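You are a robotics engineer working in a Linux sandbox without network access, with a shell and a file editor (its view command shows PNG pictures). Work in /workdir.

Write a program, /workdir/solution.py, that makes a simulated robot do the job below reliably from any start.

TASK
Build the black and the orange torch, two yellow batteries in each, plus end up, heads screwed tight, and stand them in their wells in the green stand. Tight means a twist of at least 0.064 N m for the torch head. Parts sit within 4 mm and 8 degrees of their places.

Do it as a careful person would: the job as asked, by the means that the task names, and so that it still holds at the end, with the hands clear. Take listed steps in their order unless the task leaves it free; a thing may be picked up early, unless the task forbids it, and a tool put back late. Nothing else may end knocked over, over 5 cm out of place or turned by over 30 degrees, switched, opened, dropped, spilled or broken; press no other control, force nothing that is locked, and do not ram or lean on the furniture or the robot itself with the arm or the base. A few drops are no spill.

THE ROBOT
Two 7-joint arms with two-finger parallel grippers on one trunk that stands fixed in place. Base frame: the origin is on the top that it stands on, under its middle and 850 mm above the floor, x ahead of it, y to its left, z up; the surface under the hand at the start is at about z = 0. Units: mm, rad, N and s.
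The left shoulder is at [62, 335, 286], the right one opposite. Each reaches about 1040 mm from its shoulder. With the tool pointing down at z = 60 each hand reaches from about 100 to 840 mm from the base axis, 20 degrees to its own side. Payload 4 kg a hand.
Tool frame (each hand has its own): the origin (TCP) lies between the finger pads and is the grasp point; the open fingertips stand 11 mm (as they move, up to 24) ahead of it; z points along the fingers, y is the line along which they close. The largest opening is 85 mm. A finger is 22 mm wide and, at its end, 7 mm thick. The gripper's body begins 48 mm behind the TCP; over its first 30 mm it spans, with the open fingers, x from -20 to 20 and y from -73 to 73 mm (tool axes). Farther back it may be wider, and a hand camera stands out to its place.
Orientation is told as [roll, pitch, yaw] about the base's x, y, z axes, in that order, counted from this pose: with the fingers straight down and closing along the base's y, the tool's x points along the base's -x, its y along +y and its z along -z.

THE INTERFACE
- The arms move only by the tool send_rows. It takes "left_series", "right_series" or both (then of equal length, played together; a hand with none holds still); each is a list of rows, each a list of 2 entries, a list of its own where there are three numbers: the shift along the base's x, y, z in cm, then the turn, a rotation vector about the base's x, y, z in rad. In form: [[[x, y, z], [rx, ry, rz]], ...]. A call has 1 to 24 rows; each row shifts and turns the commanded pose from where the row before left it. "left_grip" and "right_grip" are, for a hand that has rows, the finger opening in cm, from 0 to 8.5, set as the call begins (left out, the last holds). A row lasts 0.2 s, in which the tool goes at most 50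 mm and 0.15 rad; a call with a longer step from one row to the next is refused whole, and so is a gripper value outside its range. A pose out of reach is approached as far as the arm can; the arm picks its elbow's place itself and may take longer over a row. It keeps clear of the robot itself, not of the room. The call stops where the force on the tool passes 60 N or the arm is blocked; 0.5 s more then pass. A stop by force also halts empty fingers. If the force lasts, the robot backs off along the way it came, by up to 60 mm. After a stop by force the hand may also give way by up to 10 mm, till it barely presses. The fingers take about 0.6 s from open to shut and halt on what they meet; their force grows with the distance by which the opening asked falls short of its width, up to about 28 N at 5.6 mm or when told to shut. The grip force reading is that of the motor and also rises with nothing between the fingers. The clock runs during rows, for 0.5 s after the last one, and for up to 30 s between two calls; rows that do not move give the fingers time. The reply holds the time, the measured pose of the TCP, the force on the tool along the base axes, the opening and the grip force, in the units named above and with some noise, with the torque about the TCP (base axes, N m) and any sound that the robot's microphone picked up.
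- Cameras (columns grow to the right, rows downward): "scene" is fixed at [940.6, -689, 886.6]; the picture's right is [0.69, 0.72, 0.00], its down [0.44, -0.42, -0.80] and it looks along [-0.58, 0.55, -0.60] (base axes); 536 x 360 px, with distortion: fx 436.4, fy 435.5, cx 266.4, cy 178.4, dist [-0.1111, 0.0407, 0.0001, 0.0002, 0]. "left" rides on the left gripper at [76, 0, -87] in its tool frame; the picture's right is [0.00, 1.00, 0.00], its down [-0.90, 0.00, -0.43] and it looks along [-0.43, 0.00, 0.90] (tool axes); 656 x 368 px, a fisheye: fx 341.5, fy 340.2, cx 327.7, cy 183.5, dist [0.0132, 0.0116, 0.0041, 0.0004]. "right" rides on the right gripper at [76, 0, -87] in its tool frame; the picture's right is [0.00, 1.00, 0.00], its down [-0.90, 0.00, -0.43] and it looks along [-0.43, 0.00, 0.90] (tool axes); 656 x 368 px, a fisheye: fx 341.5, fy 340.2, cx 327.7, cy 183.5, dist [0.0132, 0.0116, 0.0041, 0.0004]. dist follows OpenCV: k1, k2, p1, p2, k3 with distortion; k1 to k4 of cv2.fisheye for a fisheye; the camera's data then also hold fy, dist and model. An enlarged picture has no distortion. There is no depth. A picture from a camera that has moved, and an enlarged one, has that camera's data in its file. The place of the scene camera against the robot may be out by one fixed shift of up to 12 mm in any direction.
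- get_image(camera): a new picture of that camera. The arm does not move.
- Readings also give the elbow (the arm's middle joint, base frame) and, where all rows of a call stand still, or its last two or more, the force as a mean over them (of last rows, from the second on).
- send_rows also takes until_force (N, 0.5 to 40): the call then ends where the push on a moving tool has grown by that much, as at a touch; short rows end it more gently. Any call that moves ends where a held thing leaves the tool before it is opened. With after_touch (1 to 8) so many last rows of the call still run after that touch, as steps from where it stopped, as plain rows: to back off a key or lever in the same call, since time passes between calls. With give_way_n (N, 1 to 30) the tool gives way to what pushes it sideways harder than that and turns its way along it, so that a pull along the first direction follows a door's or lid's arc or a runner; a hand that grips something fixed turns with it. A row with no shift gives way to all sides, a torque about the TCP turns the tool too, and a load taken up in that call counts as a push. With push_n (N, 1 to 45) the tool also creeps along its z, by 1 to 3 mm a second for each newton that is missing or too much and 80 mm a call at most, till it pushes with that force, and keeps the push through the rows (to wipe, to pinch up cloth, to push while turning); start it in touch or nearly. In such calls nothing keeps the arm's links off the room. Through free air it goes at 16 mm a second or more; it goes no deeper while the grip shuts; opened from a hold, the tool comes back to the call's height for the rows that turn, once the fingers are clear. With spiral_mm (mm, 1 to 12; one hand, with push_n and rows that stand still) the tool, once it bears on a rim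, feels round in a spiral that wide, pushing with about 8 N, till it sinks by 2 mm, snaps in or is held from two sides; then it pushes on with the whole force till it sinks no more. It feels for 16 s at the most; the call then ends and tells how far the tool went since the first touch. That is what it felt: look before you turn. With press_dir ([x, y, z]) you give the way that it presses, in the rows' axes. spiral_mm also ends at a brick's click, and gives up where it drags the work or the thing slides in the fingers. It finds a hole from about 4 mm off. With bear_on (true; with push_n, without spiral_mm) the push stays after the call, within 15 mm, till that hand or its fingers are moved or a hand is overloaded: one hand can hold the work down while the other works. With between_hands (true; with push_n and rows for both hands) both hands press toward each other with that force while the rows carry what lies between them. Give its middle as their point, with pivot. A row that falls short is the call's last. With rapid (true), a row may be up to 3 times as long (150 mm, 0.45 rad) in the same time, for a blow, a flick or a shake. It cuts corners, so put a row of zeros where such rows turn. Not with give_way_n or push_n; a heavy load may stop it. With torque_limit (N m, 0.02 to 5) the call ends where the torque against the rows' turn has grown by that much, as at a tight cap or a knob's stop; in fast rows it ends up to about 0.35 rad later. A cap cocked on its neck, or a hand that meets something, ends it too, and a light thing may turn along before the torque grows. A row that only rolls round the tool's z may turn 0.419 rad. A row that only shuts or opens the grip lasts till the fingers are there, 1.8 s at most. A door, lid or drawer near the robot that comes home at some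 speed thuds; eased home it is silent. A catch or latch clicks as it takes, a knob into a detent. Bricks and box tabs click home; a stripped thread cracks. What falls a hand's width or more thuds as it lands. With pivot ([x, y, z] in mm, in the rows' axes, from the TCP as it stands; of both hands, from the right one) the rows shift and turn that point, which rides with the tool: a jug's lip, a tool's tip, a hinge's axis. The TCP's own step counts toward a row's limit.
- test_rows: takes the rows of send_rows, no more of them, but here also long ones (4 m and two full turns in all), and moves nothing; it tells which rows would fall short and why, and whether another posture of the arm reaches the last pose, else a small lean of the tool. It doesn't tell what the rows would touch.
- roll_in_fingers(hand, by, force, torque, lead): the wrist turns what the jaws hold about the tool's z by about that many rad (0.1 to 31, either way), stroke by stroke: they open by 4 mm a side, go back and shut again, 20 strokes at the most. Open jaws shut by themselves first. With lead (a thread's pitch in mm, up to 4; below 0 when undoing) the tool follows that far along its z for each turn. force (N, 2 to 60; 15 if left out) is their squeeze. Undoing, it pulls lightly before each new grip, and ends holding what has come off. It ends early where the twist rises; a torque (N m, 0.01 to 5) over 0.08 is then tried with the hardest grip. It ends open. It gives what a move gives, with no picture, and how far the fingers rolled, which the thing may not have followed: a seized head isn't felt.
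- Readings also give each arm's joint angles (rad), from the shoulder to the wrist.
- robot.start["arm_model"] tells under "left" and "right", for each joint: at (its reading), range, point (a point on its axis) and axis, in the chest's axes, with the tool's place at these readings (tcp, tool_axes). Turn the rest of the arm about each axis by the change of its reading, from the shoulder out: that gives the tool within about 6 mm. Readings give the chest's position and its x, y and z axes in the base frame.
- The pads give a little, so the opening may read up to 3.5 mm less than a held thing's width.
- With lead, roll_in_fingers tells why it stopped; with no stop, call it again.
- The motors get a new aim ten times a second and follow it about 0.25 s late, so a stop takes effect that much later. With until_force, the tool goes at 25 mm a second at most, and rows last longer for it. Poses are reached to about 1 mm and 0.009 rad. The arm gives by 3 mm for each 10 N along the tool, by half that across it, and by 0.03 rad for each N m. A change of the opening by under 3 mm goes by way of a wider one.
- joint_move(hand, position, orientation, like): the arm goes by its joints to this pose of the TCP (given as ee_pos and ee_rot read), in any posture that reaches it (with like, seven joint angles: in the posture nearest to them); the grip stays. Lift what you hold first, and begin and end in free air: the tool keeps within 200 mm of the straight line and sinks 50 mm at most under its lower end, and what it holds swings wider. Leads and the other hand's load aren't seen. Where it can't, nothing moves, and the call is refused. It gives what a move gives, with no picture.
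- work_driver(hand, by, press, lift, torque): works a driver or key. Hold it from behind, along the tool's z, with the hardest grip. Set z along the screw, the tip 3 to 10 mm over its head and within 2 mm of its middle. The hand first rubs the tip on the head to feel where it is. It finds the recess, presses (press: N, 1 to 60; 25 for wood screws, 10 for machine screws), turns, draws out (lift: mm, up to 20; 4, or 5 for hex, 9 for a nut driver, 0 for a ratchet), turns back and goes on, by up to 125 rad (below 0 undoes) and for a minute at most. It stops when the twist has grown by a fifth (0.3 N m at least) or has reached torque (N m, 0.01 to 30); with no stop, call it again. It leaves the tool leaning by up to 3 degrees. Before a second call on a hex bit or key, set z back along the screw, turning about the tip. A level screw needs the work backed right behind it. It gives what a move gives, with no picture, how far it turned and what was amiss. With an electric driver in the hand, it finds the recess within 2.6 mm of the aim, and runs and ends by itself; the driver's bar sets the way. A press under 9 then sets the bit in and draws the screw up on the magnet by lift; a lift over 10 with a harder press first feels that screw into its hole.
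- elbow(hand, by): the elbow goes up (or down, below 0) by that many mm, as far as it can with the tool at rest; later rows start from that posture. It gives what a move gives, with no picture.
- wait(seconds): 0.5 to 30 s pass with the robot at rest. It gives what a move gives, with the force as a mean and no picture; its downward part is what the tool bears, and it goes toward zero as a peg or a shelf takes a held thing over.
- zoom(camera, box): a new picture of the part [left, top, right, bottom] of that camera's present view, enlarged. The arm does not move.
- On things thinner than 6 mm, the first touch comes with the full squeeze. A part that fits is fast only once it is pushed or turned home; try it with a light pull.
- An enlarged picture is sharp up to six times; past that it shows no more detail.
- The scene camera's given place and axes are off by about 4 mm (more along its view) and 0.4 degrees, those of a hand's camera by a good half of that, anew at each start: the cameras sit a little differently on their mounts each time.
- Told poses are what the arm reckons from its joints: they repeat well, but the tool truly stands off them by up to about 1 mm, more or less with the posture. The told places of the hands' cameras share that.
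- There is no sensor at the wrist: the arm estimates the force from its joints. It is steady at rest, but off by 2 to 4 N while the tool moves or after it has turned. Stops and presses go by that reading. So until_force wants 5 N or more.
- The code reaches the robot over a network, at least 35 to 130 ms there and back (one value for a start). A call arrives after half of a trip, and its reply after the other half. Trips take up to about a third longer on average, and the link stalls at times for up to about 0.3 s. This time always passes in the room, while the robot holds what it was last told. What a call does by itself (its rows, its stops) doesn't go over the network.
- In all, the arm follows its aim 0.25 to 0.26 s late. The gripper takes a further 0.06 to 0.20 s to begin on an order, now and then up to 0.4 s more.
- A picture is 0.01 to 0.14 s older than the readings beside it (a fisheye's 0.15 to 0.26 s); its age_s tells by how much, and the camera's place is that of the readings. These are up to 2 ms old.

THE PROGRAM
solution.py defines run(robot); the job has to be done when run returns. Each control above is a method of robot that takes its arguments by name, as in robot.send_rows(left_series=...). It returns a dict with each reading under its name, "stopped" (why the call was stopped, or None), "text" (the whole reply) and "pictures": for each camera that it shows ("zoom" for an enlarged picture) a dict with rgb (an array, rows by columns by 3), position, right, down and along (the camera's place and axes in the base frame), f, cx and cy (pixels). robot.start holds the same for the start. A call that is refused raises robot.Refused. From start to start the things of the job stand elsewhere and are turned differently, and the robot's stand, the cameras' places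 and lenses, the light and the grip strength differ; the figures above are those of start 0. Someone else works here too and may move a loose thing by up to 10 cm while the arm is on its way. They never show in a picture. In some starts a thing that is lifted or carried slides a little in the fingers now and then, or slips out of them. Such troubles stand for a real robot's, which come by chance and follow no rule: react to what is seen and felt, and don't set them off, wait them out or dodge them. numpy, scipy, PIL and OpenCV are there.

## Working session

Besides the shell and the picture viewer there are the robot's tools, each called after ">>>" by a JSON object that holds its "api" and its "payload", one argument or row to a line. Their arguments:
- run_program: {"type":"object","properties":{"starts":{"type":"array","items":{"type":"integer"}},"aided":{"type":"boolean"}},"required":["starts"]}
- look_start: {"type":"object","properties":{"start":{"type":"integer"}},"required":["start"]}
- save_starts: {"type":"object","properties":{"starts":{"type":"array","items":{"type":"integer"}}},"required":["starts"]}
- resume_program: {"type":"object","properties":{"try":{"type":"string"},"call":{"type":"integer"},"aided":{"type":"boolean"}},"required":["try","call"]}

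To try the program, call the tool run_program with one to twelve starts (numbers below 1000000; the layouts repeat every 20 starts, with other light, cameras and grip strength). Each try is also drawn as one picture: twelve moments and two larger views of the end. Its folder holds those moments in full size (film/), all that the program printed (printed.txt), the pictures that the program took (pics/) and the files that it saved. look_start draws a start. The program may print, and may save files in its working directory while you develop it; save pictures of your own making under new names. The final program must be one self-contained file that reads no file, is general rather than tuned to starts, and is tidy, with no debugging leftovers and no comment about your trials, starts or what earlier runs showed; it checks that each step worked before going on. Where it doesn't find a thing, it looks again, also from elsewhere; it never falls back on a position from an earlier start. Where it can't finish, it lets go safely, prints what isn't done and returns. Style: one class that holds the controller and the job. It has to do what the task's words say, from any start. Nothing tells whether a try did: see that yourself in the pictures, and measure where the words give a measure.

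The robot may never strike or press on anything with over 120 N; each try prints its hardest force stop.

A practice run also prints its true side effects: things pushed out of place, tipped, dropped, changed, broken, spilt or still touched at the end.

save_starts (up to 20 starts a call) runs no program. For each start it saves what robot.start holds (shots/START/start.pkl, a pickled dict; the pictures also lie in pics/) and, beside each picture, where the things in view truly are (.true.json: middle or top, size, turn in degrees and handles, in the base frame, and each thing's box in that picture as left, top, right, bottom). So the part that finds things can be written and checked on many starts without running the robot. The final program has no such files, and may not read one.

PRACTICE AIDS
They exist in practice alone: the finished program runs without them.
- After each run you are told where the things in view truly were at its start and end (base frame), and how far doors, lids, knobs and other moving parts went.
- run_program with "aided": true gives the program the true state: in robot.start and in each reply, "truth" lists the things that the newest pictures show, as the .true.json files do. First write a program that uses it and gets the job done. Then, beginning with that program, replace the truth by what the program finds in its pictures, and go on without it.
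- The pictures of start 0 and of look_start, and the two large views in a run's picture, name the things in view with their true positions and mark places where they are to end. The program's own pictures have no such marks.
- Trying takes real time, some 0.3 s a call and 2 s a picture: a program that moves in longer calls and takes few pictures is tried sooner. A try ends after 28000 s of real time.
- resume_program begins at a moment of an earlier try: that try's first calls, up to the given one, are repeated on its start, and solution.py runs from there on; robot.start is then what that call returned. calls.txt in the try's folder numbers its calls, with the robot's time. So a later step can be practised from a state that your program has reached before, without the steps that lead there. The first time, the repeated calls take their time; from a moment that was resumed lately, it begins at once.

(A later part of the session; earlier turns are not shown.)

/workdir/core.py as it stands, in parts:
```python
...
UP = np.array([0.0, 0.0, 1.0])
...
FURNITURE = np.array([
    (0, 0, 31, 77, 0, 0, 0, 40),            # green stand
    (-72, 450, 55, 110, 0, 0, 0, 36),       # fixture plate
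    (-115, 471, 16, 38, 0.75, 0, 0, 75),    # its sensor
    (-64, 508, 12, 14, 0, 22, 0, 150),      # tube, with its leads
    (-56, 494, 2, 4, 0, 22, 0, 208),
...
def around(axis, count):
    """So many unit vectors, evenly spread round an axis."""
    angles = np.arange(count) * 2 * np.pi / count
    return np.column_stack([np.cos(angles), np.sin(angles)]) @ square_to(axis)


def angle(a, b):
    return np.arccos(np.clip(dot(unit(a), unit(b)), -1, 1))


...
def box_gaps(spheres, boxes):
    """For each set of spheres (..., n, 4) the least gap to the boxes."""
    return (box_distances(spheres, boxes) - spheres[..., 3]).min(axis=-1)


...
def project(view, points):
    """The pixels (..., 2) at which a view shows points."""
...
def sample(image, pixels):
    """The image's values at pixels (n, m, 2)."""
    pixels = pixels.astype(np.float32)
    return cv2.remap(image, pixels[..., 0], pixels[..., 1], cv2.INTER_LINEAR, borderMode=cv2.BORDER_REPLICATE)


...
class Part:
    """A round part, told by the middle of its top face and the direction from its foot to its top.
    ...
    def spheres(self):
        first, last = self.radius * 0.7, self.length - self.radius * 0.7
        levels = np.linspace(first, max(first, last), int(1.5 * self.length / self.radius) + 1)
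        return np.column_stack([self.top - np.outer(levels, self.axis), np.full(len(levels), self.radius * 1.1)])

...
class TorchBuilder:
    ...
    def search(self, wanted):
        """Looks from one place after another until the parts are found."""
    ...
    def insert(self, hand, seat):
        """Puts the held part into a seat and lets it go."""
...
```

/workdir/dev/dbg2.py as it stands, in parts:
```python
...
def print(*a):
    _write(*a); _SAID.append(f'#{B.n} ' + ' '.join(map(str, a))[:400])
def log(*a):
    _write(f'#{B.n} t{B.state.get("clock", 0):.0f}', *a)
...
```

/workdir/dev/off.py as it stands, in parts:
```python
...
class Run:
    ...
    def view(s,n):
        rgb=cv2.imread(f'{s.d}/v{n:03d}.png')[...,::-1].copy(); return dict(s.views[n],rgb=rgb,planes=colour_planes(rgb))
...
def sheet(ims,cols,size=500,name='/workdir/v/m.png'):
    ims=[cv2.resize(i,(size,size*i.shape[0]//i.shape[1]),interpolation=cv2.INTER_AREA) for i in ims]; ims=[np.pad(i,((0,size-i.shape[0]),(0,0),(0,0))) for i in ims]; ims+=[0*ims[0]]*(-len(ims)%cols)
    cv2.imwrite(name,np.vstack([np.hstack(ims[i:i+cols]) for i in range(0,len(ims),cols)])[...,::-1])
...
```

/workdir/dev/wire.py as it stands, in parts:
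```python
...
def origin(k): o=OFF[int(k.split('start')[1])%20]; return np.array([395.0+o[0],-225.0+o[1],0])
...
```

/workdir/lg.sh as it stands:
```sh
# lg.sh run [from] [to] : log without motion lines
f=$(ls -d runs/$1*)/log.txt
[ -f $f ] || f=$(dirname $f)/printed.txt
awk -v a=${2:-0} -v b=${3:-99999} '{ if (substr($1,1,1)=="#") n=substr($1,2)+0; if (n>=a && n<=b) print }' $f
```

View /workdir/runs/022_start87/film.png

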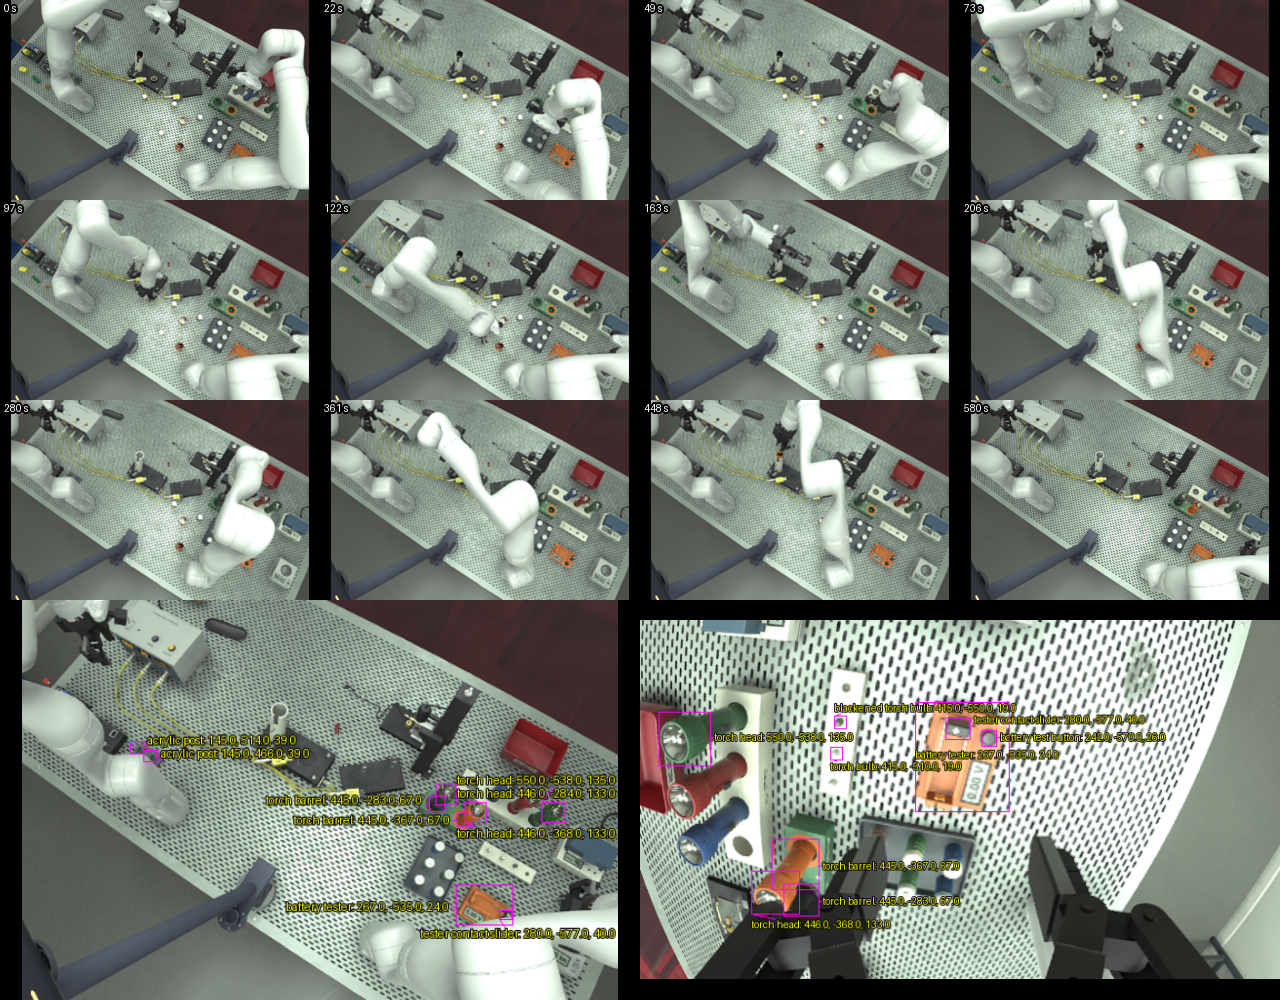

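```bash
cd /workdir; sh lg.sh 022_start87 66 125 | grep -v "send\|join" | cut -c1-170 | head -70; echo ...; sh lg.sh 022_start87 196 232 | grep -v "join" | cut -c1-190 | head -70
```

```text
#66 t85    take left <yellow battery [262.56  64.3   50.  ] [ 0. -0.  1.]> <yellow battery [262.56  64.3   50.  ] [ 0. -0.  1.]>
#67 t87     = True
#69 t90         wait l n0 p[262.3, 63.8, 87.2] F[-0.5, -1.3, -2.2] w0.0 g19.3 e24 q[0.7, 0.5, -0.1, 2.0, -0.2, 0.8, -0.6] {'seconds': 2} 
#69 t90         wait r n0 p[280.1, -579.8, 300.0] F[-2.9, 6.3, -2.7] w85.2 g0.0 e4 q[-0.6, 0.1, 0.3, 1.8, -0.0, 1.3, 1.3] {'seconds': 2} 
the yellow battery slipped from the left hand
#69 t90   pick <yellow battery [262.56  64.3   50.  ] [ 0. -0.  1.]> <seat black rim [392.23 163.15 222.09]>
#69 t90    plan_grasp <yellow battery [262.56  64.3   50.  ] [ 0. -0.  1.]> <seat black rim [392.23 163.15 222.09]>
#69 t90     = <grasp left [262.56  64.3   53.03] z[-0.26  0.   -0.97] x[ 0.97  0.   -0.26] o46.0 True>
#71 t93    examine left <yellow battery [262.56  64.3   50.  ] [ 0. -0.  1.]>
#72 t93       fit yellow battery top [261.89  60.64  50.  ] axis [ 0. -0.  1.] share 0.87 n 149
#72 t93       fit yellow battery top [262.33  60.67   0.02] axis [-0.  0. -1.] share 0.73 n 141
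#72 t93     key None
#72 t93    plan_grasp <yellow battery [261.9   60.64  50.  ] [ 0. -0.  1.]> <seat black rim [392.23 163.15 222.09]>
#72 t93     = <grasp left [261.9   60.64  53.03] z[-0.26  0.   -0.97] x[ 0.97  0.   -0.26] o46.0 True>
#75 t97    take left <yellow battery [261.9   60.64  50.  ] [ 0. -0.  1.]> <yellow battery [261.9   60.64  50.  ] [ 0. -0.  1.]>
#76 t98     = True
#77 t99   insert left <seat black rim [392.23 163.15 222.09]>
#79 t103    gauge left
#80 t103       fit yellow battery top [398.24 152.82 308.02] axis [ 0.1  -0.11  0.99] share 0.99 n 127
#80 t103     = True
#80 t103     hold <yellow battery [ 1.45 -0.04  3.34] [-0.23 -0.   -0.97]> None
#81 t103       fit black rim top [392.48 163.1  222.08] axis [ 0.07 -0.12  0.99] share 0.90 n 104
#85 t107    lower left <seat black rim [392.47 163.1  222.07]> 24.00
#87 t111     = 23.52
#89 t114   count_batteries <black barrel [392.23 163.15 222.09] [ 0.07 -0.12  0.99]>
#91 t115       fit black rim top [392.62 162.75 222.13] axis [ 0.07 -0.12  0.99] share 0.89 n 139
#91 t115    = 1
#91 t115  bring <yellow battery [306.6  121.41   0.  ] [ 0. -0. -1.]> <seat black rim [392.61 162.76 222.02]> .
#91 t115   pick <yellow battery [306.6  121.41   0.  ] [ 0. -0. -1.]> <seat black rim [392.61 162.76 222.02]>
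#91 t115    plan_grasp <yellow battery [306.6  121.41   0.  ] [ 0. -0. -1.]> <seat black rim [392.61 162.76 222.02]>
no hand can grip the yellow battery
#91 t115   pick <yellow battery None [ 0. -0. -1.]> <seat black rim [392.61 162.76 222.02]>
#91 t115    search [<yellow battery None [ 0. -0. -1.]>]
#92 t115     recognise left [288. 270.  25.] [<yellow battery None [ 0. -0. -1.]>] 16
#93 t115      = False
#93 t115     recognise left [ 156. -102.   25.] [<yellow battery None [ 0. -0. -1.]>] 16
#94 t115       fit yellow battery top [ 145.07 -112.65   49.75] axis [-0.  0.  1.] share 0.97 n 39
#94 t115       fit yellow battery top [ 149.17 -108.39   -0.38] axis [ 0. -0. -1.] share 0.95 n 38
#94 t115       fit yellow battery top [ 135.57 -128.27   13.01] axis [-0.41 -0.91 -0.  ] share 0.53 n 95
#94 t115      = True
#94 t115    plan_grasp <yellow battery [ 145.26 -112.46   50.  ] [-0.  0.  1.]> <seat black rim [392.61 162.76 222.02]>
#94 t115     = <grasp left [ 145.26 -112.46   51.  ] z[ 0. -0. -1.] x[ 0.71 -0.71  0.  ] o46.0 True>
#96 t121    examine left <yellow battery [ 145.26 -112.46   50.  ] [-0.  0.  1.]>
#97 t121       fit yellow battery top [ 145.08 -113.32   50.  ] axis [ 0. -0.  1.] share 0.94 n 137
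#97 t121       fit yellow battery top [ 145.37 -113.52    0.02] axis [-0. -0. -1.] share 0.64 n 129
#97 t121     key None
#97 t121    plan_grasp <yellow battery [ 145.08 -113.32   50.  ] [-0.  0.  1.]> <seat black rim [392.61 162.76 222.02]>
#97 t121     = <grasp left [ 145.08 -113.32   51.  ] z[ 0. -0. -1.] x[ 0.71 -0.71  0.  ] o46.0 True>
#102 t127    take left <yellow battery [ 145.08 -113.32   50.  ] [-0.  0.  1.]> <yellow battery [ 145.08 -113.32   50.  ] [-0.  0.  1.]>
#103 t128     = True
#104 t129   insert left <seat black rim [392.61 162.76 222.02]>
#106 t134    gauge left
#107 t134       fit yellow battery top [375.05 154.18 308.64] axis [ 0.09 -0.12  0.99] share 0.98 n 114
#107 t134     = True
#107 t134     hold <yellow battery [ 1.15 -0.09  1.41] [ 0.02 -0.01 -1.  ]> None
#108 t134       fit black rim top [393.04 162.52 221.95] axis [ 0.07 -0.12  0.99] share 0.90 n 108
#112 t137    lower left <seat black rim [393.04 162.52 221.96]> 24.00
#113 t141     = 24.22
#115 t143   count_batteries <black barrel [392.61 162.76 222.02] [ 0.07 -0.12  0.99]>
#117 t144       fit black rim top [392.88 161.88 221.95] axis [ 0.07 -0.12  0.99] share 0.88 n 139
#117 t144    = 2
#117 t144 fit_head black
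#117 t144  bring <black head [373.47  78.54  36.  ] [-0. -0. -1.]> <seat black rim [392.88 161.89 221.89]> .
#117 t144   pick <black head [373.47  78.54  36.  ] [-0. -0. -1.]> <seat black rim [392.88 161.89 221.89]>
#117 t144    plan_grasp <black head [373.47  78.54  36.  ] [-0. -0. -1.]> <seat black rim [392.88 161.89 221.89]>
#117 t144     = <grasp left [373.47  78.54  67.34] z[-0.13  0.22 -0.97] x[ 0.48 -0.84 -0.26] o62.6 False>
#120 t149    examine left <black head [373.47  78.54  36.  ] [-0. -0. -1.]>
#121 t149       fit black head top [373.25  76.11  35.99] axis [ 0.  0. -1.] share 0.96 n 252
#121 t149       fit black head top [380.29  64.33  65.98] axis [-0.  0.  1.] share 0.39 n 192
#121 t149     key None
...
#196 t292         send r n3 p[130.9, -226.3, 160.0] F[-1.2, -1.2, 2.9] w32.4 g23.9 e31 q  
#196 t292   insert right <seat tube [391.22 164.82 208.23]>
#197 t294         send r n8 p[211.8, -94.5, 233.1] F[-0.3, 0.3, 1.7] w32.4 g23.7 e41 q[0.5, 0.2, -0.5, 1.9, 0.0, 1.2, 0.4]  
#199 t298         send r n7 p[293.3, 37.4, 308.5] F[1.4, -2.7, 1.6] w32.4 g23.9 e23 q[0.9, 0.3, -0.2, 1.5, 0.2, 1.3, 1.1]  
#200 t300         send r n7 p[403.5, 144.7, 368.7] F[1.8, -3.0, 3.1] w32.4 g23.8 e33 q[1.0, 0.5, -0.3, 1.2, 0.5, 1.3, 1.8]  
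#200 t300    gauge right
#201 t300       fit orange barrel top [404.27 145.2  364.46] axis [ 0.07 -0.12  0.99] share 0.95 n 196
#201 t300     = True
#201 t300     hold <orange barrel [1.14 0.03 4.19] [-0.5  -0.   -0.87]> [ 0.85 -0.18 -0.49]
#202 t300       fit tube top [391.42 164.76 208.19] axis [ 0.07 -0.12  0.99] share 0.87 n 86
#203 t301         send r n2 p[401.8, 146.9, 361.6] F[1.7, -4.1, 3.9] w32.4 g23.8 e33 q  
#204 t302         send r n1 p[399.3, 149.2, 339.6] F[2.1, -3.4, 3.9] w32.4 g23.6 e34 q  
#205 t303         send r n1 p[400.3, 148.3, 338.9] F[1.8, -3.9, 5.1] w32.4 g24.3 e34 q  
#206 t304         send r n1 p[399.6, 149.4, 338.9] F[2.7, -3.6, 5.2] w32.4 g24.3 e33 q  
#206 t304    lower right <seat tube [391.41 164.75 208.21]> 95.00
#207 t306         send r n24 p[399.6, 150.2, 330.4] F[0.7, 0.6, -0.3] w31.9 g24.1 e35 q[1.0, 0.5, -0.2, 1.3, 0.5, 1.2, 1.7] {'until_force': 5} STOP stopped in row 10 (right hand): the force 
#208 t308         send r n24 p[399.4, 150.2, 330.4] F[-1.6, -1.0, 3.0] w31.9 g23.7 e35 q[1.0, 0.5, -0.3, 1.3, 0.5, 1.2, 1.7] {'until_force': 5} STOP stopped in row 4 (right hand): the force 
#208 t308     = 2.89
#208 t308    feel_in right <seat tube [391.41 164.75 208.21]>
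#209 t324         send r n3 p[399.2, 150.2, 329.9] F[-0.2, -0.7, 4.1] w31.9 g23.4 e36 q {'push_n': 4, 'spiral_mm': 4} 
#209 t324         >> ['the right tool went since the first touch: [-0.2, 0.1, -0.5]']
#209 t324    lower right <seat tube [391.41 164.75 208.21]> 95.00
#210 t326         send r n24 p[398.1, 149.9, 330.1] F[-0.7, 0.3, 2.4] w31.9 g23.8 e36 q[1.0, 0.5, -0.3, 1.3, 0.6, 1.2, 1.7] {'until_force': 5} STOP stopped in row 4 (right hand): the force o
#210 t326     = 3.23
#210 t326    feel_in right <seat tube [391.41 164.75 208.21]>
#211 t342         send r n3 p[397.6, 149.6, 330.0] F[0.7, -0.1, 4.7] w31.9 g23.1 e38 q {'push_n': 4, 'spiral_mm': 4} 
#211 t342         >> ['the right tool went since the first touch: [-0.5, -0.3, -0.1]']
#211 t342    lower right <seat tube [391.41 164.75 208.21]> 95.00
#212 t344         send r n24 p[397.1, 149.5, 330.0] F[0.6, -0.5, 4.3] w31.9 g23.8 e38 q[1.0, 0.5, -0.3, 1.3, 0.6, 1.2, 1.7] {'until_force': 5} STOP stopped in row 4 (right hand): the force o
#212 t344     = 3.35
#212 t344    feel_in right <seat tube [391.41 164.75 208.21]>
#213 t361         send r n3 p[398.6, 151.0, 329.8] F[1.8, 1.2, 3.6] w31.9 g23.8 e39 q {'push_n': 4, 'spiral_mm': 4} 
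#213 t361         >> ['the right tool went since the first touch: [1.3, 1.3, 0.0]']
#213 t361    lower right <seat tube [391.41 164.75 208.21]> 95.00
#214 t362         send r n24 p[398.7, 150.6, 329.5] F[-0.8, -0.3, 3.5] w31.9 g23.7 e40 q[1.0, 0.5, -0.3, 1.3, 0.6, 1.2, 1.7] {'until_force': 5} STOP stopped in row 4 (right hand): the force 
#214 t362     = 3.87
#215 t363         send r n3 p[400.0, 146.6, 361.5] F[0.1, -0.4, 1.0] w31.9 g23.3 e40 q  
the orange barrel did not go into the tube
#215 t363   insert right <seat tube [391.41 164.75 208.21]>
#216 t364         send r n2 p[402.3, 145.3, 370.8] F[0.0, -1.3, 0.2] w31.9 g24.0 e38 q  
#216 t364    gauge right
#217 t364       fit orange barrel top [402.5  145.55 367.39] axis [ 0.15 -0.12  0.98] share 0.70 n 197
#217 t364       fit orange barrel top [405.76 145.66 367.17] axis [ 0.23 -0.11  0.97] share 0.98 n 129
#217 t364     = True
#217 t364     hold <orange barrel [-1.54  0.04  4.79] [-0.63  0.   -0.78]> [ 0.85 -0.18 -0.49]
#218 t364       fit tube top [391.59 164.9  208.2 ] axis [ 0.07 -0.12  0.99] share 0.78 n 49
#219 t366         send r n3 p[398.1, 146.6, 360.3] F[-1.3, -1.0, 1.1] w31.9 g23.4 e34 q  
#220 t367         send r n1 p[397.0, 148.9, 337.2] F[-0.6, -1.5, 0.0] w31.9 g23.6 e34 q  
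#221 t368         send r n1 p[397.6, 150.2, 338.1] F[-0.5, -0.5, -1.0] w31.9 g23.5 e34 q  
#222 t368         send r n1 p[396.5, 149.6, 337.9] F[-0.8, -0.6, -0.5] w31.9 g23.8 e34 q  
#222 t368    lower right <seat tube [391.58 164.9  208.21]> 95.00
#223 t374         send r n24 p[395.0, 154.1, 289.3] F[0.5, 0.0, 0.8] w31.9 g24.0 e35 q[1.1, 0.5, -0.2, 1.5, 0.8, 1.1, 1.4] {'until_force': 5} 
#224 t378         send r n24 p[393.6, 157.1, 264.2] F[-1.0, 1.2, 1.1] w31.9 g23.8 e35 q[1.1, 0.5, -0.2, 1.5, 0.8, 1.0, 1.4] {'until_force': 5} STOP stopped in row 16 (right hand): the force 
#225 t379         send r n14 p[393.5, 157.1, 264.2] F[0.3, 1.2, 3.8] w31.9 g24.4 e35 q[1.1, 0.5, -0.2, 1.5, 0.8, 1.0, 1.4] {'until_force': 5} STOP stopped in row 4 (right hand): the force on
#226 t380         send r n14 p[393.8, 157.3, 264.0] F[1.3, 0.3, 2.9] w31.9 g24.3 e35 q[1.1, 0.5, -0.2, 1.5, 0.8, 1.0, 1.4] {'until_force': 5} STOP stopped in row 5 (right hand): the force on
#226 t380     = 68.48
#226 t380    turn_in right <seat tube [391.58 164.9  208.21]> 95.00
#227 t381         send r n1 p[393.4, 156.6, 264.3] F[1.7, 1.4, -0.6] w31.9 g24.2 e36 q  
#227 t381     lower right <seat tube [391.58 164.9  208.21]> 95.00
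#228 t382         send r n14 p[393.6, 156.7, 264.1] F[0.7, 0.6, 0.9] w31.9 g23.7 e36 q[1.1, 0.5, -0.2, 1.5, 0.8, 1.0, 1.4] {'until_force': 5} STOP stopped in row 4 (right hand): the force on
#228 t382      = 68.31
#229 t383         send r n1 p[393.0, 157.5, 266.8] F[0.7, 0.8, -1.2] w31.9 g23.3 e35 q  
#229 t383     lower right <seat tube [391.58 164.9  208.21]> 95.00
#230 t385         send r n15 p[393.3, 157.5, 264.3] F[1.7, 0.8, 1.4] w31.9 g23.7 e35 q[1.1, 0.5, -0.2, 1.5, 0.8, 1.1, 1.4] {'until_force': 5} STOP stopped in row 5 (right hand): the force on
#231 t386         send r n14 p[393.5, 157.7, 264.2] F[-0.1, 0.3, 1.7] w31.9 g23.7 e36 q[1.1, 0.5, -0.2, 1.5, 0.8, 1.1, 1.4] {'until_force': 5} STOP stopped in row 5 (right hand): the force o
#232 t388         send r n14 p[393.6, 157.8, 264.2] F[-0.8, 0.0, 3.6] w31.9 g23.1 e36 q[1.1, 0.5, -0.2, 1.5, 0.8, 1.1, 1.4] {'until_force': 5} STOP stopped in row 4 (right hand): the force o
#232 t388      = 68.35
```

```bash
cd /workdir; sh lg.sh 022_start87 232 245 | grep -v "join" | cut -c1-150 | head -30; cat > dev/sv.py <<'E'
import glob,re,sys
import numpy as np
for d in sorted(glob.glob('/workdir/runs/02[02-9]*')):
    try: L=open(d+'/log.txt').read().split('\n')
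    except: continue
    out=[];cur=[]
    for l in L:
        if ' calibrate ' in l: end=l.split()[0]; break
        if ' recognise ' in l: cur=[]
        m=re.search(r'fit (\w+ \w+) top.*axis \[(.*)\] share ([\d.]+) n (\d+)',l)
        if m: cur.append(((float(m[3])-.55)*int(m[4]),m[1].split()[1][:3],float(m[3]),int(m[4]),round(float(m[2].split()[2]))))
        if '= True' in l and cur: b=max(cur); out.append(f'{b[1]}{"" if b[4]==1 else b[4]}:{b[2]:.2f}/{b[3]}')
    print(d[-11:],end,' '.join(out))
E
python3 dev/sv.py; grep -h "key\|hold <orange barrel\|turn_in" runs/022_start87/log.txt | grep -v None
```

```text
#232 t388         send r n14 p[393.6, 157.8, 264.2] F[-0.8, 0.0, 3.6] w31.9 g23.1 e36 q[1.1, 0.5, -0.2, 1.5, 0.8, 1.1, 1.4] {'until_force': 5} STOP st
#232 t388      = 68.35
#233 t389         send r n2 p[394.5, 156.4, 265.2] F[-0.9, 0.7, 3.0] w31.9 g23.4 e37 q  
#233 t389     lower right <seat tube [391.58 164.9  208.21]> 95.00
#234 t390         send r n14 p[394.2, 156.4, 264.0] F[1.2, -0.6, 1.0] w31.9 g23.8 e38 q[1.1, 0.5, -0.2, 1.6, 0.8, 0.9, 1.4] {'until_force': 5} STOP st
#234 t390      = 68.35
#235 t392         send r n2 p[393.2, 157.2, 266.3] F[1.2, -0.4, -2.4] w31.9 g24.4 e35 q  
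#235 t392     lower right <seat tube [391.58 164.9  208.21]> 95.00
#236 t395         send r n15 p[392.4, 160.5, 237.9] F[-2.4, 2.6, -0.2] w31.9 g23.9 e35 q[1.1, 0.6, -0.2, 1.5, 0.8, 1.0, 1.3] {'until_force': 5} 
#236 t395      = 94.79
#236 t395     = 94.79
#237 t396         send r n1 p[392.5, 160.1, 237.6] F[-1.5, 1.3, -0.6] w49.2 g0.0 e35 q {'right_grip': 4.9} 
#238 t397         send r n3 p[395.4, 154.6, 282.6] F[0.5, 1.9, 1.0] w49.2 g0.1 e35 q  
#238 t397   sits <orange barrel [ 131.14 -225.91  122.  ] [0. 0. 1.]> <seat tube [391.58 164.9  208.21]> 108.00
#238 t397    confirm <orange barrel [392.6  163.23 222.08] [ 0.07 -0.12  0.99]>
#239 t400         send r n10 p[401.7, 134.6, 308.6] F[-1.8, 2.7, -0.6] w49.2 g0.1 e30 q[0.9, 0.7, -0.2, 0.9, 0.2, 1.6, 1.0]  
#240 t400       fit orange rim top [392.04 163.64 222.1 ] axis [ 0.07 -0.12  0.99] share 0.97 n 106
#240 t400     = True
#240 t400    = True
#240 t400 load_batteries orange
#240 t400  bring <yellow battery [308.88 -88.    50.  ] [0. 0. 1.]> <seat orange rim [392.03 163.66 222.17]> .
#240 t400   pick <yellow battery [308.88 -88.    50.  ] [0. 0. 1.]> <seat orange rim [392.03 163.66 222.17]>
#240 t400    plan_grasp <yellow battery [308.88 -88.    50.  ] [0. 0. 1.]> <seat orange rim [392.03 163.66 222.17]>
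#240 t400     = <grasp right [308.88 -87.99  53.03] z[-0.18 -0.18 -0.97] x[ 0.68  0.68 -0.26] o46.0 True>
#241 t401         send r n1 p[401.9, 134.6, 308.4] F[-1.4, 2.3, -1.5] w46.1 g0.0 e30 q {'right_grip': 4.6} 
#242 t403         send r n6 p[349.6, 8.7, 204.4] F[-3.6, 3.2, -2.2] w46.1 g0.1 e18 q[0.8, 0.5, -0.1, 1.5, 0.1, 1.2, 0.4]  
#243 t405         send r n5 p[308.8, -87.7, 122.1] F[-3.5, 3.0, -3.9] w46.1 g0.0 e4 q[0.8, 0.5, 0.1, 1.9, -0.0, 1.0, 0.1]  
#243 t405    examine right <yellow battery [308.88 -88.    50.  ] [0. 0. 1.]>
#244 t405       fit yellow battery top [312.92 -89.52  49.99] axis [0. 0. 1.] share 0.79 n 149
#244 t405       fit yellow battery top [313.23 -89.22   0.01] axis [-0. -0. -1.] share 0.64 n 141
020_start57 #16 bar:0.96/215 hea:0.98/189 bat:0.97/151 bat:0.97/151 bat:0.96/145 bat:0.92/163
020_start62 #31 bar:0.93/215 hea:0.96/191 bat:0.96/161 bat:0.91/149 bat:0.63/165 bat:0.91/167
020_start68 #18 bat:0.83/167 bat:0.72/171 bat:0.95/155 bat:0.93/147 bar:0.99/215 hea:1.00/189
020_start71 #27 bar:0.84/215 bat:0.83/157 bat:0.96/155 bat:0.91/145 hea:1.00/183 bat:0.97/157
020_start72 #29 hea:0.91/188 bat:0.97/157 bat:0.86/161 bat:0.92/145 bar:0.99/215 bat:0.97/155
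020_start73 #28 bar:0.88/215 hea:0.86/191 bat:0.88/163 bat:0.83/163 bat:0.91/153 bat:0.96/155
020_start74 #29 bar:0.87/208 hea:0.96/190 bat:0.76/167 bat:0.87/165 bat:0.96/143 bat:0.96/155
020_start75 #31 bar:0.76/215 hea:0.91/185 bat:0.93/153 bat:0.91/141 bat:0.90/141 bat:0.97/138
020_start76 #33 hea:0.97/181 bat:0.94/145 bar:0.96/215 bat:0.97/149 bat:0.96/147 bat:0.96/155
020_start77 #35 bar:1.00/205 hea:1.00/187 bat:0.94/145 bat:0.97/145 bat:0.96/147 bat:0.87/143
020_start78 #28 bar:0.92/215 hea:1.00/185 bat:0.98/157 bat:0.97/151 bat:0.97/159 bat:0.96/157
020_start79 #34 hea:0.82/185 bat:0.96/159 bat:0.95/155 bar:1.00/215 bat:0.97/163 bat:0.97/151
022_start80 #47 bar:0.93/215 hea:0.99/183 bat:0.96/149 bat:0.85/165 bat:0.98/161 bat:0.73/155
022_start81 #17 bar:0.91/215 hea:0.96/189 bat:0.89/163 bat:0.95/155 bat:0.94/153 bat:0.94/155
022_start82 #29 bar:1.00/211 hea:1.00/186 bat:0.95/155 bat:0.94/141 bat:0.82/155 bat:0.96/167
022_start83 #30 bar:0.95/215 hea:1.00/185 bat:0.95/147 bat:0.95/165 bat:0.97/155 bat:0.95/147
022_start84 #21 bar:0.86/215 hea:0.98/186 bat:0.97/157 bat:0.94/143 bat:0.90/161 bat:0.92/147
022_start85 #31 hea:0.92/183 bat:0.96/157 bat:0.95/149 bat:0.94/145 bar:0.96/189 bat:0.97/163
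022_start86 #40 hea:0.98/183 bat:0.94/147 bat:0.99/143 bar:0.81/183 bat:0.98/163 bat:0.93/141
022_start87 #28 hea:0.99/183 bat:0.93/151 bat0:0.73/120 bat:0.96/135 bat:0.96/163 bar:0.96/216
022_start88 #29 bat:0.88/163 bat:0.94/155 bat:0.98/155 bar:0.90/184 hea:1.00/189 bat:0.96/153
022_start89 #31 hea:0.83/187 bat:0.94/155 bat:0.90/147 bat:0.97/145 bat:0.96/165 bar:0.99/215
022_start90 #30 bar:0.97/215 hea:0.93/189 bat:0.98/157 bat:0.97/103 bat:0.97/157 bat:0.97/157
022_start91 #30 bar:0.94/215 hea:1.00/185 bat:0.93/155 bat:0.94/151 bat:0.94/141 bat:0.96/159
#190 t284     key [ 0.77  0.64 -0.  ]
#201 t300     hold <orange barrel [1.14 0.03 4.19] [-0.5  -0.   -0.87]> [ 0.85 -0.18 -0.49]
#217 t364     hold <orange barrel [-1.54  0.04  4.79] [-0.63  0.   -0.78]> [ 0.85 -0.18 -0.49]
#226 t380    turn_in right <seat tube [391.58 164.9  208.21]> 95.00
```

```bash
cd /workdir; cat > dev/fi.py <<'E'
import glob,re,sys,collections
C=collections.Counter()
for d in sorted(glob.glob('/workdir/runs/02[0-9]*')):
    try: L=open(d+'/log.txt').read().split('\n')
    except: continue
    cur=None;seq=[];kind=''
    def flush():
        if cur:
            C[kind,len(seq)>1 and any('F' in s or 'T' in s for s in seq)]+=1
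            if sum('F' in s or 'T' in s for s in seq)>=int(sys.argv[1]): print(d[-11:],cur,kind,' '.join(seq))
    for i,l in enumerate(L):
        if re.search(r' (insert|screw|set_down|lay_down) ',l):
            flush(); cur=l.split()[0] if ' insert ' in l else None; seq=[]
        if not cur: continue
        m=re.search(r'hold <\w+ (\w+)',l)
        if m and not seq: kind=m[1]
        m=re.search(r' = (-?[\d.]+)$',l)
        if m and '.' in m[1]: seq.append('%.0f'%float(m[1]))
        m=re.search(r'first touch: \[(.*)\]',l)
        if m: seq.append('F('+m[1].replace(' ','')+')')
        if ' turn_in ' in l: seq.append('T')
    flush()
print(sorted(C.items()))
E
python3 dev/fi.py 1
```

```text
020_start62 #97 battery -0 F(-2.9,2.3,-26.7]')
020_start62 #189 barrel 3 F(-4.0,11.1,-63.3]') 95
020_start68 #61 battery 1 F(-1.7,5.4,-27.1]')
020_start68 #206 battery -1 F(-1.7,6.7,-26.6]')
020_start72 #188 barrel 1 F(-3.2,8.0,-51.5]') 93
020_start72 #244 battery 0 F(-3.6,3.8,-25.7]')
020_start73 #206 barrel 54 F(-2.0,1.6,0.1]')
020_start74 #95 battery -1 F(-1.6,4.9,-26.3]')
020_start74 #193 barrel 68 T 68 95 95
020_start75 #112 battery -0 F(-2.7,4.3,-25.9]')
020_start75 #235 battery 0 F(0.2,3.3,-27.0]')
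020_start76 #95 battery -0 F(-0.5,4.0,-27.4]')
020_start78 #187 barrel 8 F(-3.4,8.5,-73.6]') 95
020_start79 #74 battery -0 F(-2.4,5.2,-28.4]')
020_start79 #207 barrel -2 F(-3.2,2.7,-47.3]') 45 F(0.4,11.5,-55.0]')
020_start79 #235 battery -1 F(-2.5,2.2,-27.1]')
021_start57 #129 battery -0 F(-4.3,4.6,-26.6]')
022_start80 #203 barrel 3 F(-7.1,10.8,-75.3]') 95
022_start81 #77 battery -0 F(-1.9,3.0,-27.2]')
022_start81 #191 barrel 53 F(-3.4,6.0,-46.9]')
022_start82 #261 battery -1 F(-4.8,-0.5,0.2]') F(1.4,1.6,-27.0]')
022_start85 #241 battery 1 F(-2.7,4.2,1.2]')
022_start86 #80 battery -1 F(-1.6,2.7,-26.7]')
022_start86 #103 battery -1 F(-1.0,3.3,-26.5]')
022_start86 #149 head 6 F(-2.5,0.0,0.0]') F(2.7,0.3,-0.6]')
022_start86 #293 head 6 F(-2.0,0.4,-0.5]')
022_start87 #196 barrel 3 F(-0.2,0.1,-0.5]') 3 F(-0.5,-0.3,-0.1]') 3 F(1.3,1.3,0.0]') 4
022_start87 #215 barrel 68 T 68 68 68 95 95
022_start88 #100 battery 0 F(0.5,-0.4,0.2]') F(-4.4,6.1,-25.9]')
022_start89 #75 battery -0 F(-0.4,2.4,-27.5]')
022_start89 #140 head 6 F(-1.2,1.1,-0.4]')
022_start89 #315 head -0 F(-2.1,3.6,-6.1]')
022_start90 #69 battery -0 F(-3.0,3.1,-27.6]')
022_start90 #144 head 0 F(-1.7,0.5,-6.6]')
[(('barrel', False), 16), (('barrel', True), 10), (('battery', False), 76), (('battery', True), 19), (('head', False), 41), (('head', True), 5), (('torch', False), 46)]
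```

```bash
cd /workdir; sh lg.sh 022_start87 8 28 | grep -v "send\|join" | cut -c1-130 | grep -B6 "= True" | head -60; python3 - <<'E'
import sys; sys.path.insert(0,'dev')
from off import *
from wire import origin
bx=FURNITURE.copy(); bx[:,:2]+=origin('022_start87')[:2]
p=Part('yellow','battery',np.array([306.6,121.4,0]),-UP); print(box_gaps(p.spheres(),bx[bx[:,7]>10]))
E
sh lg.sh 020_start62 8 31 | grep -B2 -A2 "share 0.63 n 165" | cut -c1-130
```

```text
#8 t4       fit yellow battery top [ 317.99 -239.28   47.22] axis [0. 0. 1.] share 0.93 n 151
#8 t4   = True
--
#9 t4  recognise left [276. 264.  25.] [<yellow battery None [0. 0. 1.]> <yellow battery None [0. 0. 1.]> <yellow battery None [0.
#10 t4   = False
#10 t4  recognise left [300. 142.  25.] [<yellow battery None [0. 0. 1.]> <yellow battery None [0. 0. 1.]> <yellow battery None [0
#11 t4       fit yellow battery top [306.74 121.5   -0.76] axis [ 0. -0. -1.] share 0.63 n 123
#11 t4       fit yellow battery top [309.51 165.36  13.13] axis [-0.67  0.74 -0.01] share 0.67 n 124
#11 t4       fit yellow battery top [311.93 162.85  12.21] axis [-0.59  0.76 -0.28] share 0.73 n 120
#11 t4   = True
#11 t4  recognise left [292. 214.  25.] [<yellow battery None [0. 0. 1.]> <yellow battery None [0. 0. 1.]>] 16
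#12 t4   = False
#12 t4  recognise left [334. 660.  25.] [<yellow battery None [0. 0. 1.]> <yellow battery None [0. 0. 1.]>] 16
#13 t4   = False
#13 t4  recognise left [300. -80.  25.] [<yellow battery None [0. 0. 1.]> <yellow battery None [0. 0. 1.]>] 16
#14 t4       fit yellow battery top [309.57 -89.1   46.56] axis [0. 0. 1.] share 0.96 n 135
#14 t4   = True
#14 t4  recognise left [336. 594.  25.] [<yellow battery None [0. 0. 1.]>] 16
#15 t4   = False
#16 t4  recognise right [262.  50.  25.] [<yellow battery None [0. 0. 1.]>] 16
#17 t4       fit yellow battery top [264.26  63.55  47.51] axis [ 0. -0.  1.] share 0.96 n 163
#17 t4   = True
#27 t36  recognise right [  68. -208.   25.] [<orange barrel None [0. 0. 1.]>] 16
#28 t36       fit orange barrel top [ 127.98 -224.59  116.47] axis [0. 0. 1.] share 0.96 n 216
#28 t36   = True
-2.9000000000000234
#18 t4   = False
#19 t4  recognise right [284.  30.  25.] [<yellow battery None [0. 0. 1.]> <yellow battery None [0. 0. 1.]>] 16
#20 t4       fit yellow battery top [284.92  42.22  48.34] axis [-0. -0.  1.] share 0.63 n 165
#20 t4       fit yellow battery top [283.79  33.59  -0.38] axis [ 0.  0. -1.] share 0.50 n 161
#20 t4   = True
```

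```bash
cd /workdir; cat runs/01[78]*/log.txt runs/02*/log.txt | grep -v "^#" | grep -v "^ \|^\[" | sed 's/left\|right/H/' | cut -c1-80 | sort | uniq -c | sort -rn | head -40
```

```text
     41 Both torches are built and stand in their wells.
     20 the H hand met something beside the yellow battery
     16 the yellow battery is not where it was
     12 no clear way for the H arm
     10 the H hand missed the yellow battery
      8 there is no room to set the yellow battery down
      8 the yellow battery slipped from the H hand
      6 no hand can grip the yellow battery
      3 the orange barrel slipped from the H hand
      3 the black torch slipped from the H hand
      3 Stopped: not to be found: yellow battery. Not done: load the black barrel; screw
      2 the orange torch slipped from the H hand
      2 the orange barrel did not go into the tube
      2 the black torch did not go into the black well
      2 the black rim is not to be seen
      2 send_rows was refused: row 1 steps farther than a row can; nothing moved
      2 no hand can grip the orange barrel
      2 joint_move was refused: it found no way there; nothing moved
      1 ok
      1 Stopped: the yellow battery could not be put into the orange rim. Not done: load
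      1 Stopped: the yellow battery could not be put into the black rim. Not done: load 
      1 Stopped: the black head could not be put into the black rim. Not done: screw on 
      1 Stopped: not to be found: orange barrel. Not done: put the orange barrel in the 
```

```bash
cd /workdir; cat > dev/cb.py <<'E'
import sys,re; sys.path.insert(0,'dev')
from off import *
import collections
R=collections.defaultdict(list); ims=[]
for d in sorted(glob.glob('/workdir/runs/'+sys.argv[1]+'*')):
    k=d.split('/')[-1]
    try: L=open(d+'/log.txt').read().split('\n'); r=Run(k)
    except Exception: continue
    for i,l in enumerate(L):
        if ' count_batteries ' in l:
            j=next(j for j in range(i,len(L)) if ' fit ' in L[j]); n=int(L[j].split()[0][1:]); c=int(L[j+1].split()[-1]) if ' = ' in L[j+1] else -1
            _,name,top,axis,sh,_=next(f for f in r.fits if f[0]==n); v=r.view(n)
            D,radii=around(axis,48),np.arange(.25,14,.5)
            white=np.median(sample(v['rgb'],project(v,(top-14*axis+19.5*D)[None]))[...,1:])
            bore=sample(v['rgb'],project(v,top+radii[:,None,None]*D))[...,1:].mean(axis=-1)
            f=np.average(np.mean(bore>.55*white,axis=1),weights=radii); R[name,c].append(round(float(f),2))
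            if len(sys.argv)>2 and k[-2:] in sys.argv[2]:
                im=v['rgb'].copy(); cv2.putText(im,f'{k[-2:]} #{n} {c}',(5,40),0,1.4,(255,0,255),3); ims.append(im)
for k,v in sorted(R.items()): print(k,len(v),min(v),np.median(v),max(v))
if ims: sheet(ims,8,220)
E
python3 dev/cb.py 02 80,81,82,83,84,85,86,87,88,89,90,91; grep -h ">>.*twist\|roll.*STOP" runs/022_start8[01]/log.txt | cut -c1-330
```

```text
('black rim', 1) 25 0.31 0.37 0.41
('black rim', 2) 24 0.69 0.7 0.71
('orange rim', 1) 23 0.32 0.38 0.41
('orange rim', 2) 23 0.69 0.7 0.71
#170 t260         roll r n0 p[344.2, 259.8, 242.2] F[-0.4, -0.3, -1.8] w62.4 g0.0 e25 q[1.0, 0.9, -0.2, 0.8, 0.0, 1.4, -1.2] {'by': 7.5, 'force': 20, 'torque': 0.2, 'lead': 2.6} STOP the twist at the wrist rose to the torque asked for
#171 t272         roll r n0 p[344.1, 259.9, 242.4] F[-0.1, -1.0, -2.7] w63.6 g0.0 e22 q[1.0, 0.9, -0.1, 0.7, 0.0, 1.5, -1.3] {'by': 7.5, 'force': 20, 'torque': 0.2, 'lead': 2.6} STOP the twist at the wrist rose to the torque asked for
#301 t504         roll l n0 p[343.1, 260.4, 242.0] F[0.9, -2.5, 1.1] w63.3 g0.1 e5 q[0.4, 0.1, 0.0, 2.0, 0.1, 1.2, 0.7] {'by': 7.5, 'force': 20, 'torque': 0.2, 'lead': 2.6} STOP the twist at the wrist rose to the torque asked for
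#302 t516         roll l n0 p[343.2, 260.6, 241.9] F[0.1, 0.2, 1.3] w62.4 g0.0 e4 q[0.3, 0.1, 0.0, 2.0, 0.1, 1.2, 0.8] {'by': 7.5, 'force': 20, 'torque': 0.2, 'lead': 2.6} STOP the twist at the wrist rose to the torque asked for
#160 t246         roll r n0 p[393.4, 160.1, 242.1] F[1.2, -1.2, -2.8] w62.7 g0.0 e28 q[1.0, 0.7, 0.3, 1.1, -0.3, 1.3, -1.4] {'by': 7.5, 'force': 20, 'torque': 0.2, 'lead': 2.6} STOP the twist at the wrist rose to the torque asked for
#161 t258         roll r n0 p[393.3, 160.4, 242.1] F[2.6, -0.5, -2.0] w63.5 g0.1 e30 q[1.0, 0.7, 0.3, 1.1, -0.3, 1.4, -1.5] {'by': 7.5, 'force': 20, 'torque': 0.2, 'lead': 2.6} STOP the twist at the wrist rose to the torque asked for
#294 t499         roll l n0 p[394.0, 161.3, 240.0] F[-0.7, -0.2, 0.1] w63.5 g0.0 e76 q[0.1, 0.4, -0.6, 1.7, 0.3, 1.3, 0.6] {'by': 7.5, 'force': 20, 'torque': 0.2, 'lead': 2.6} STOP the twist at the wrist rose to the torque asked for
#295 t511         roll l n0 p[393.7, 161.1, 240.4] F[0.0, -2.4, 1.7] w63.1 g0.1 e79 q[0.0, 0.4, -0.7, 1.7, 0.3, 1.3, 0.7] {'by': 7.5, 'force': 20, 'torque': 0.2, 'lead': 2.6} STOP the twist at the wrist rose to the torque asked for
```

View /workdir/v/m.png

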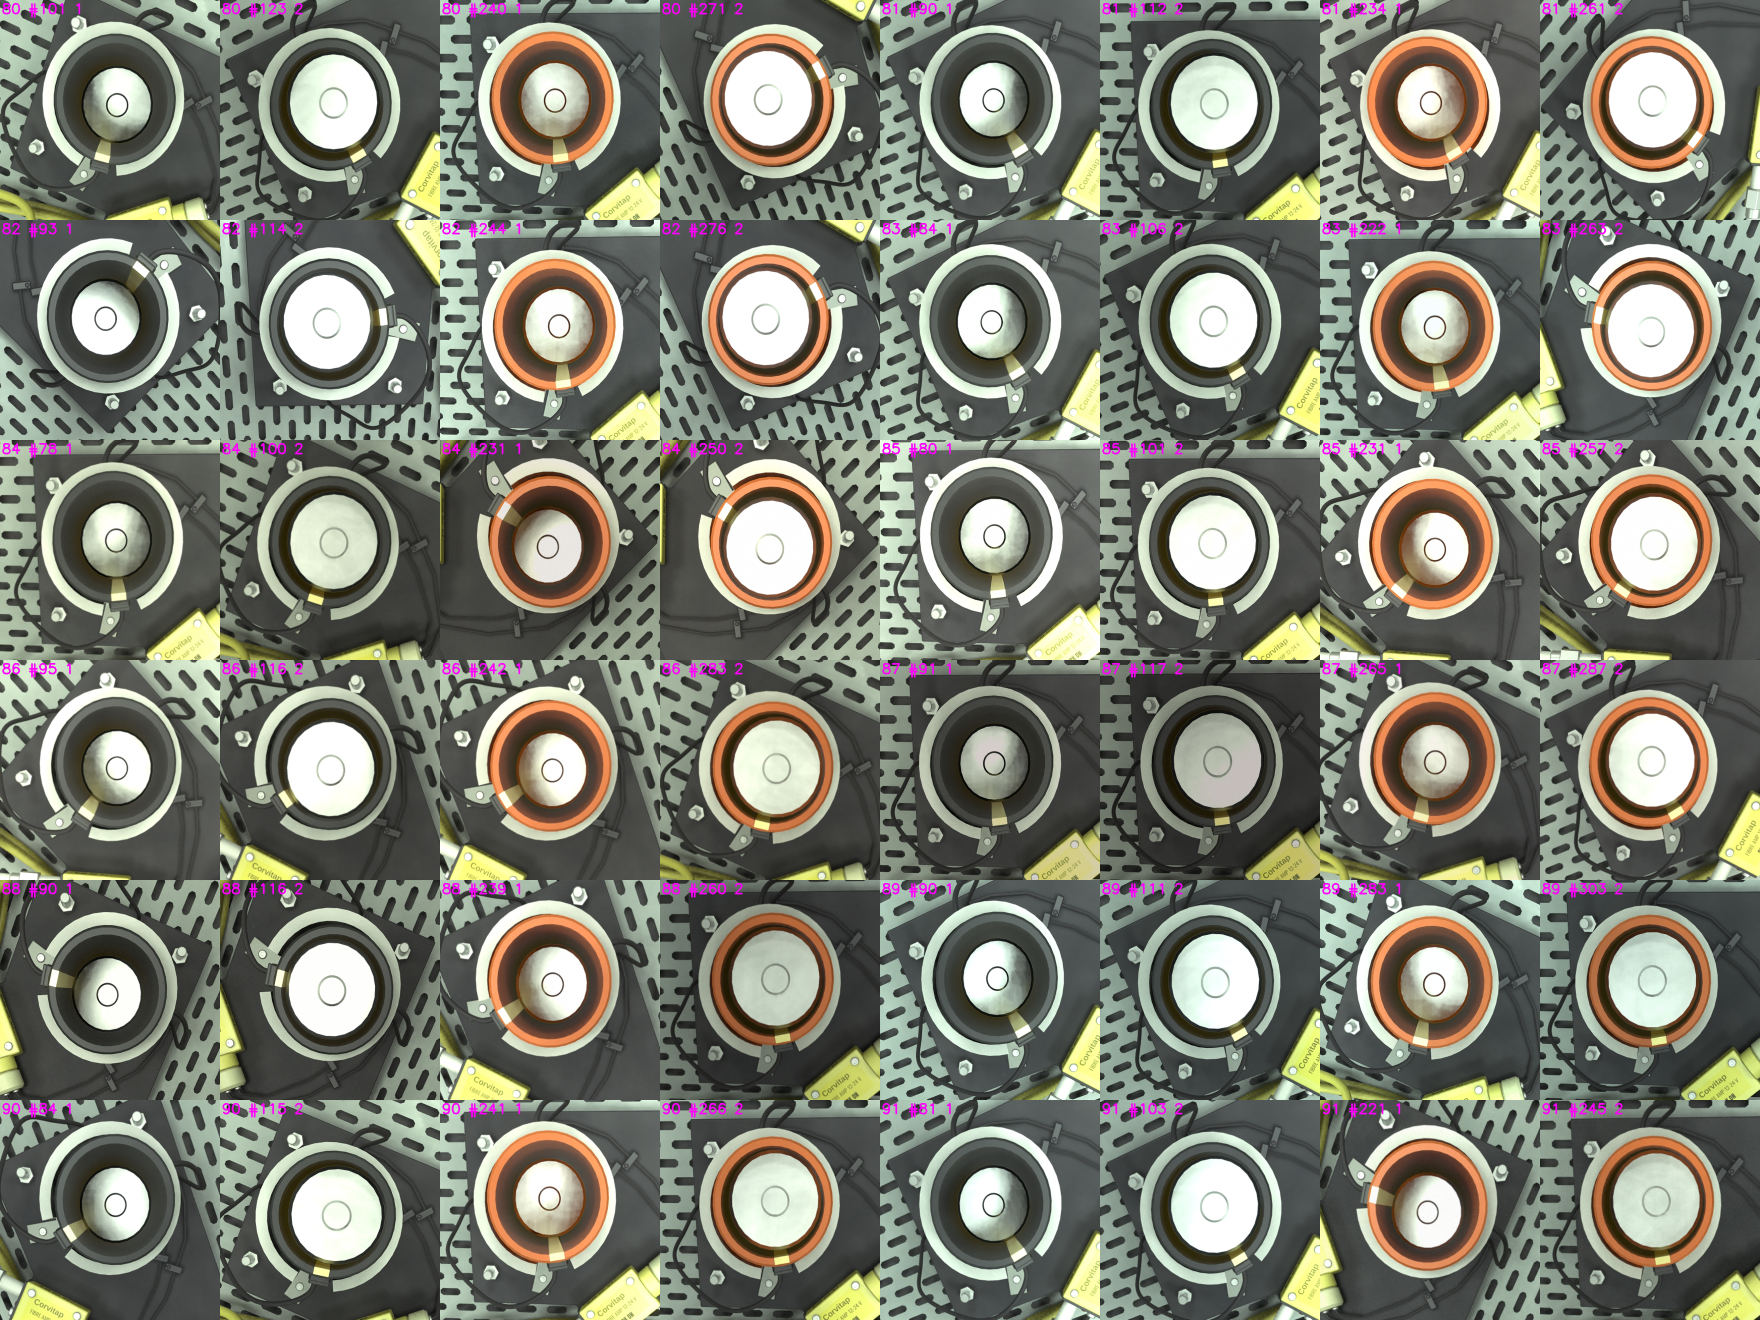

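```bash
cd /workdir; python3 dev/cb.py 01; cat > /tmp/e.py <<'E'
import sys,re; sys.path.insert(0,'dev')
from off import *
out=[];ims=[]
for d in sorted(glob.glob('/workdir/runs/02*')):
    k=d.split('/')[-1]; r=Run(k); L=open(d+'/log.txt').read()
    m=re.search(r'#(\d+) t\d+ load_batteries black',L)
    if not m: continue
    for n,name,top,axis,sh,nv in r.fits:
        if name=='black rim' and nv==1 and n<int(m[1]):
            v=r.views[n]; a=angle(v['eye']-top,axis)
            if a<.4: out.append((a,k,n,top,axis))
out.sort(key=lambda x:x[0])
for a,k,n,top,axis in out[:8]:
    v=Run(k).view(n); D,radii=around(axis,48),np.arange(.25,14,.5)
    white=np.median(sample(v['rgb'],project(v,(top-14*axis+19.5*D)[None]))[...,1:])
    bore=sample(v['rgb'],project(v,top+radii[:,None,None]*D))[...,1:].mean(axis=-1)
    print(k,n,round(a,2),np.average(np.mean(bore>.55*white,axis=1),weights=radii))
E
python3 /tmp/e.py
```

```text
('black rim', 0) 1 0.02 0.02 0.02
('black rim', 1) 23 0.29 0.35 0.41
('black rim', 2) 21 0.69 0.7 0.71
('orange rim', 1) 18 0.29 0.37 0.41
('orange rim', 2) 18 0.68 0.695 0.71
022_start89 53 0.32 0.0014615221088435373
022_start87 48 0.33 0.0029230442176870746
022_start90 51 0.33 0.0029230442176870746
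022_start88 50 0.34 0.0
022_start84 47 0.34 0.0014615221088435373
022_start85 50 0.34 0.0014615221088435373
022_start83 52 0.34 0.0029230442176870746
022_start80 68 0.35 0.0014615221088435373
```

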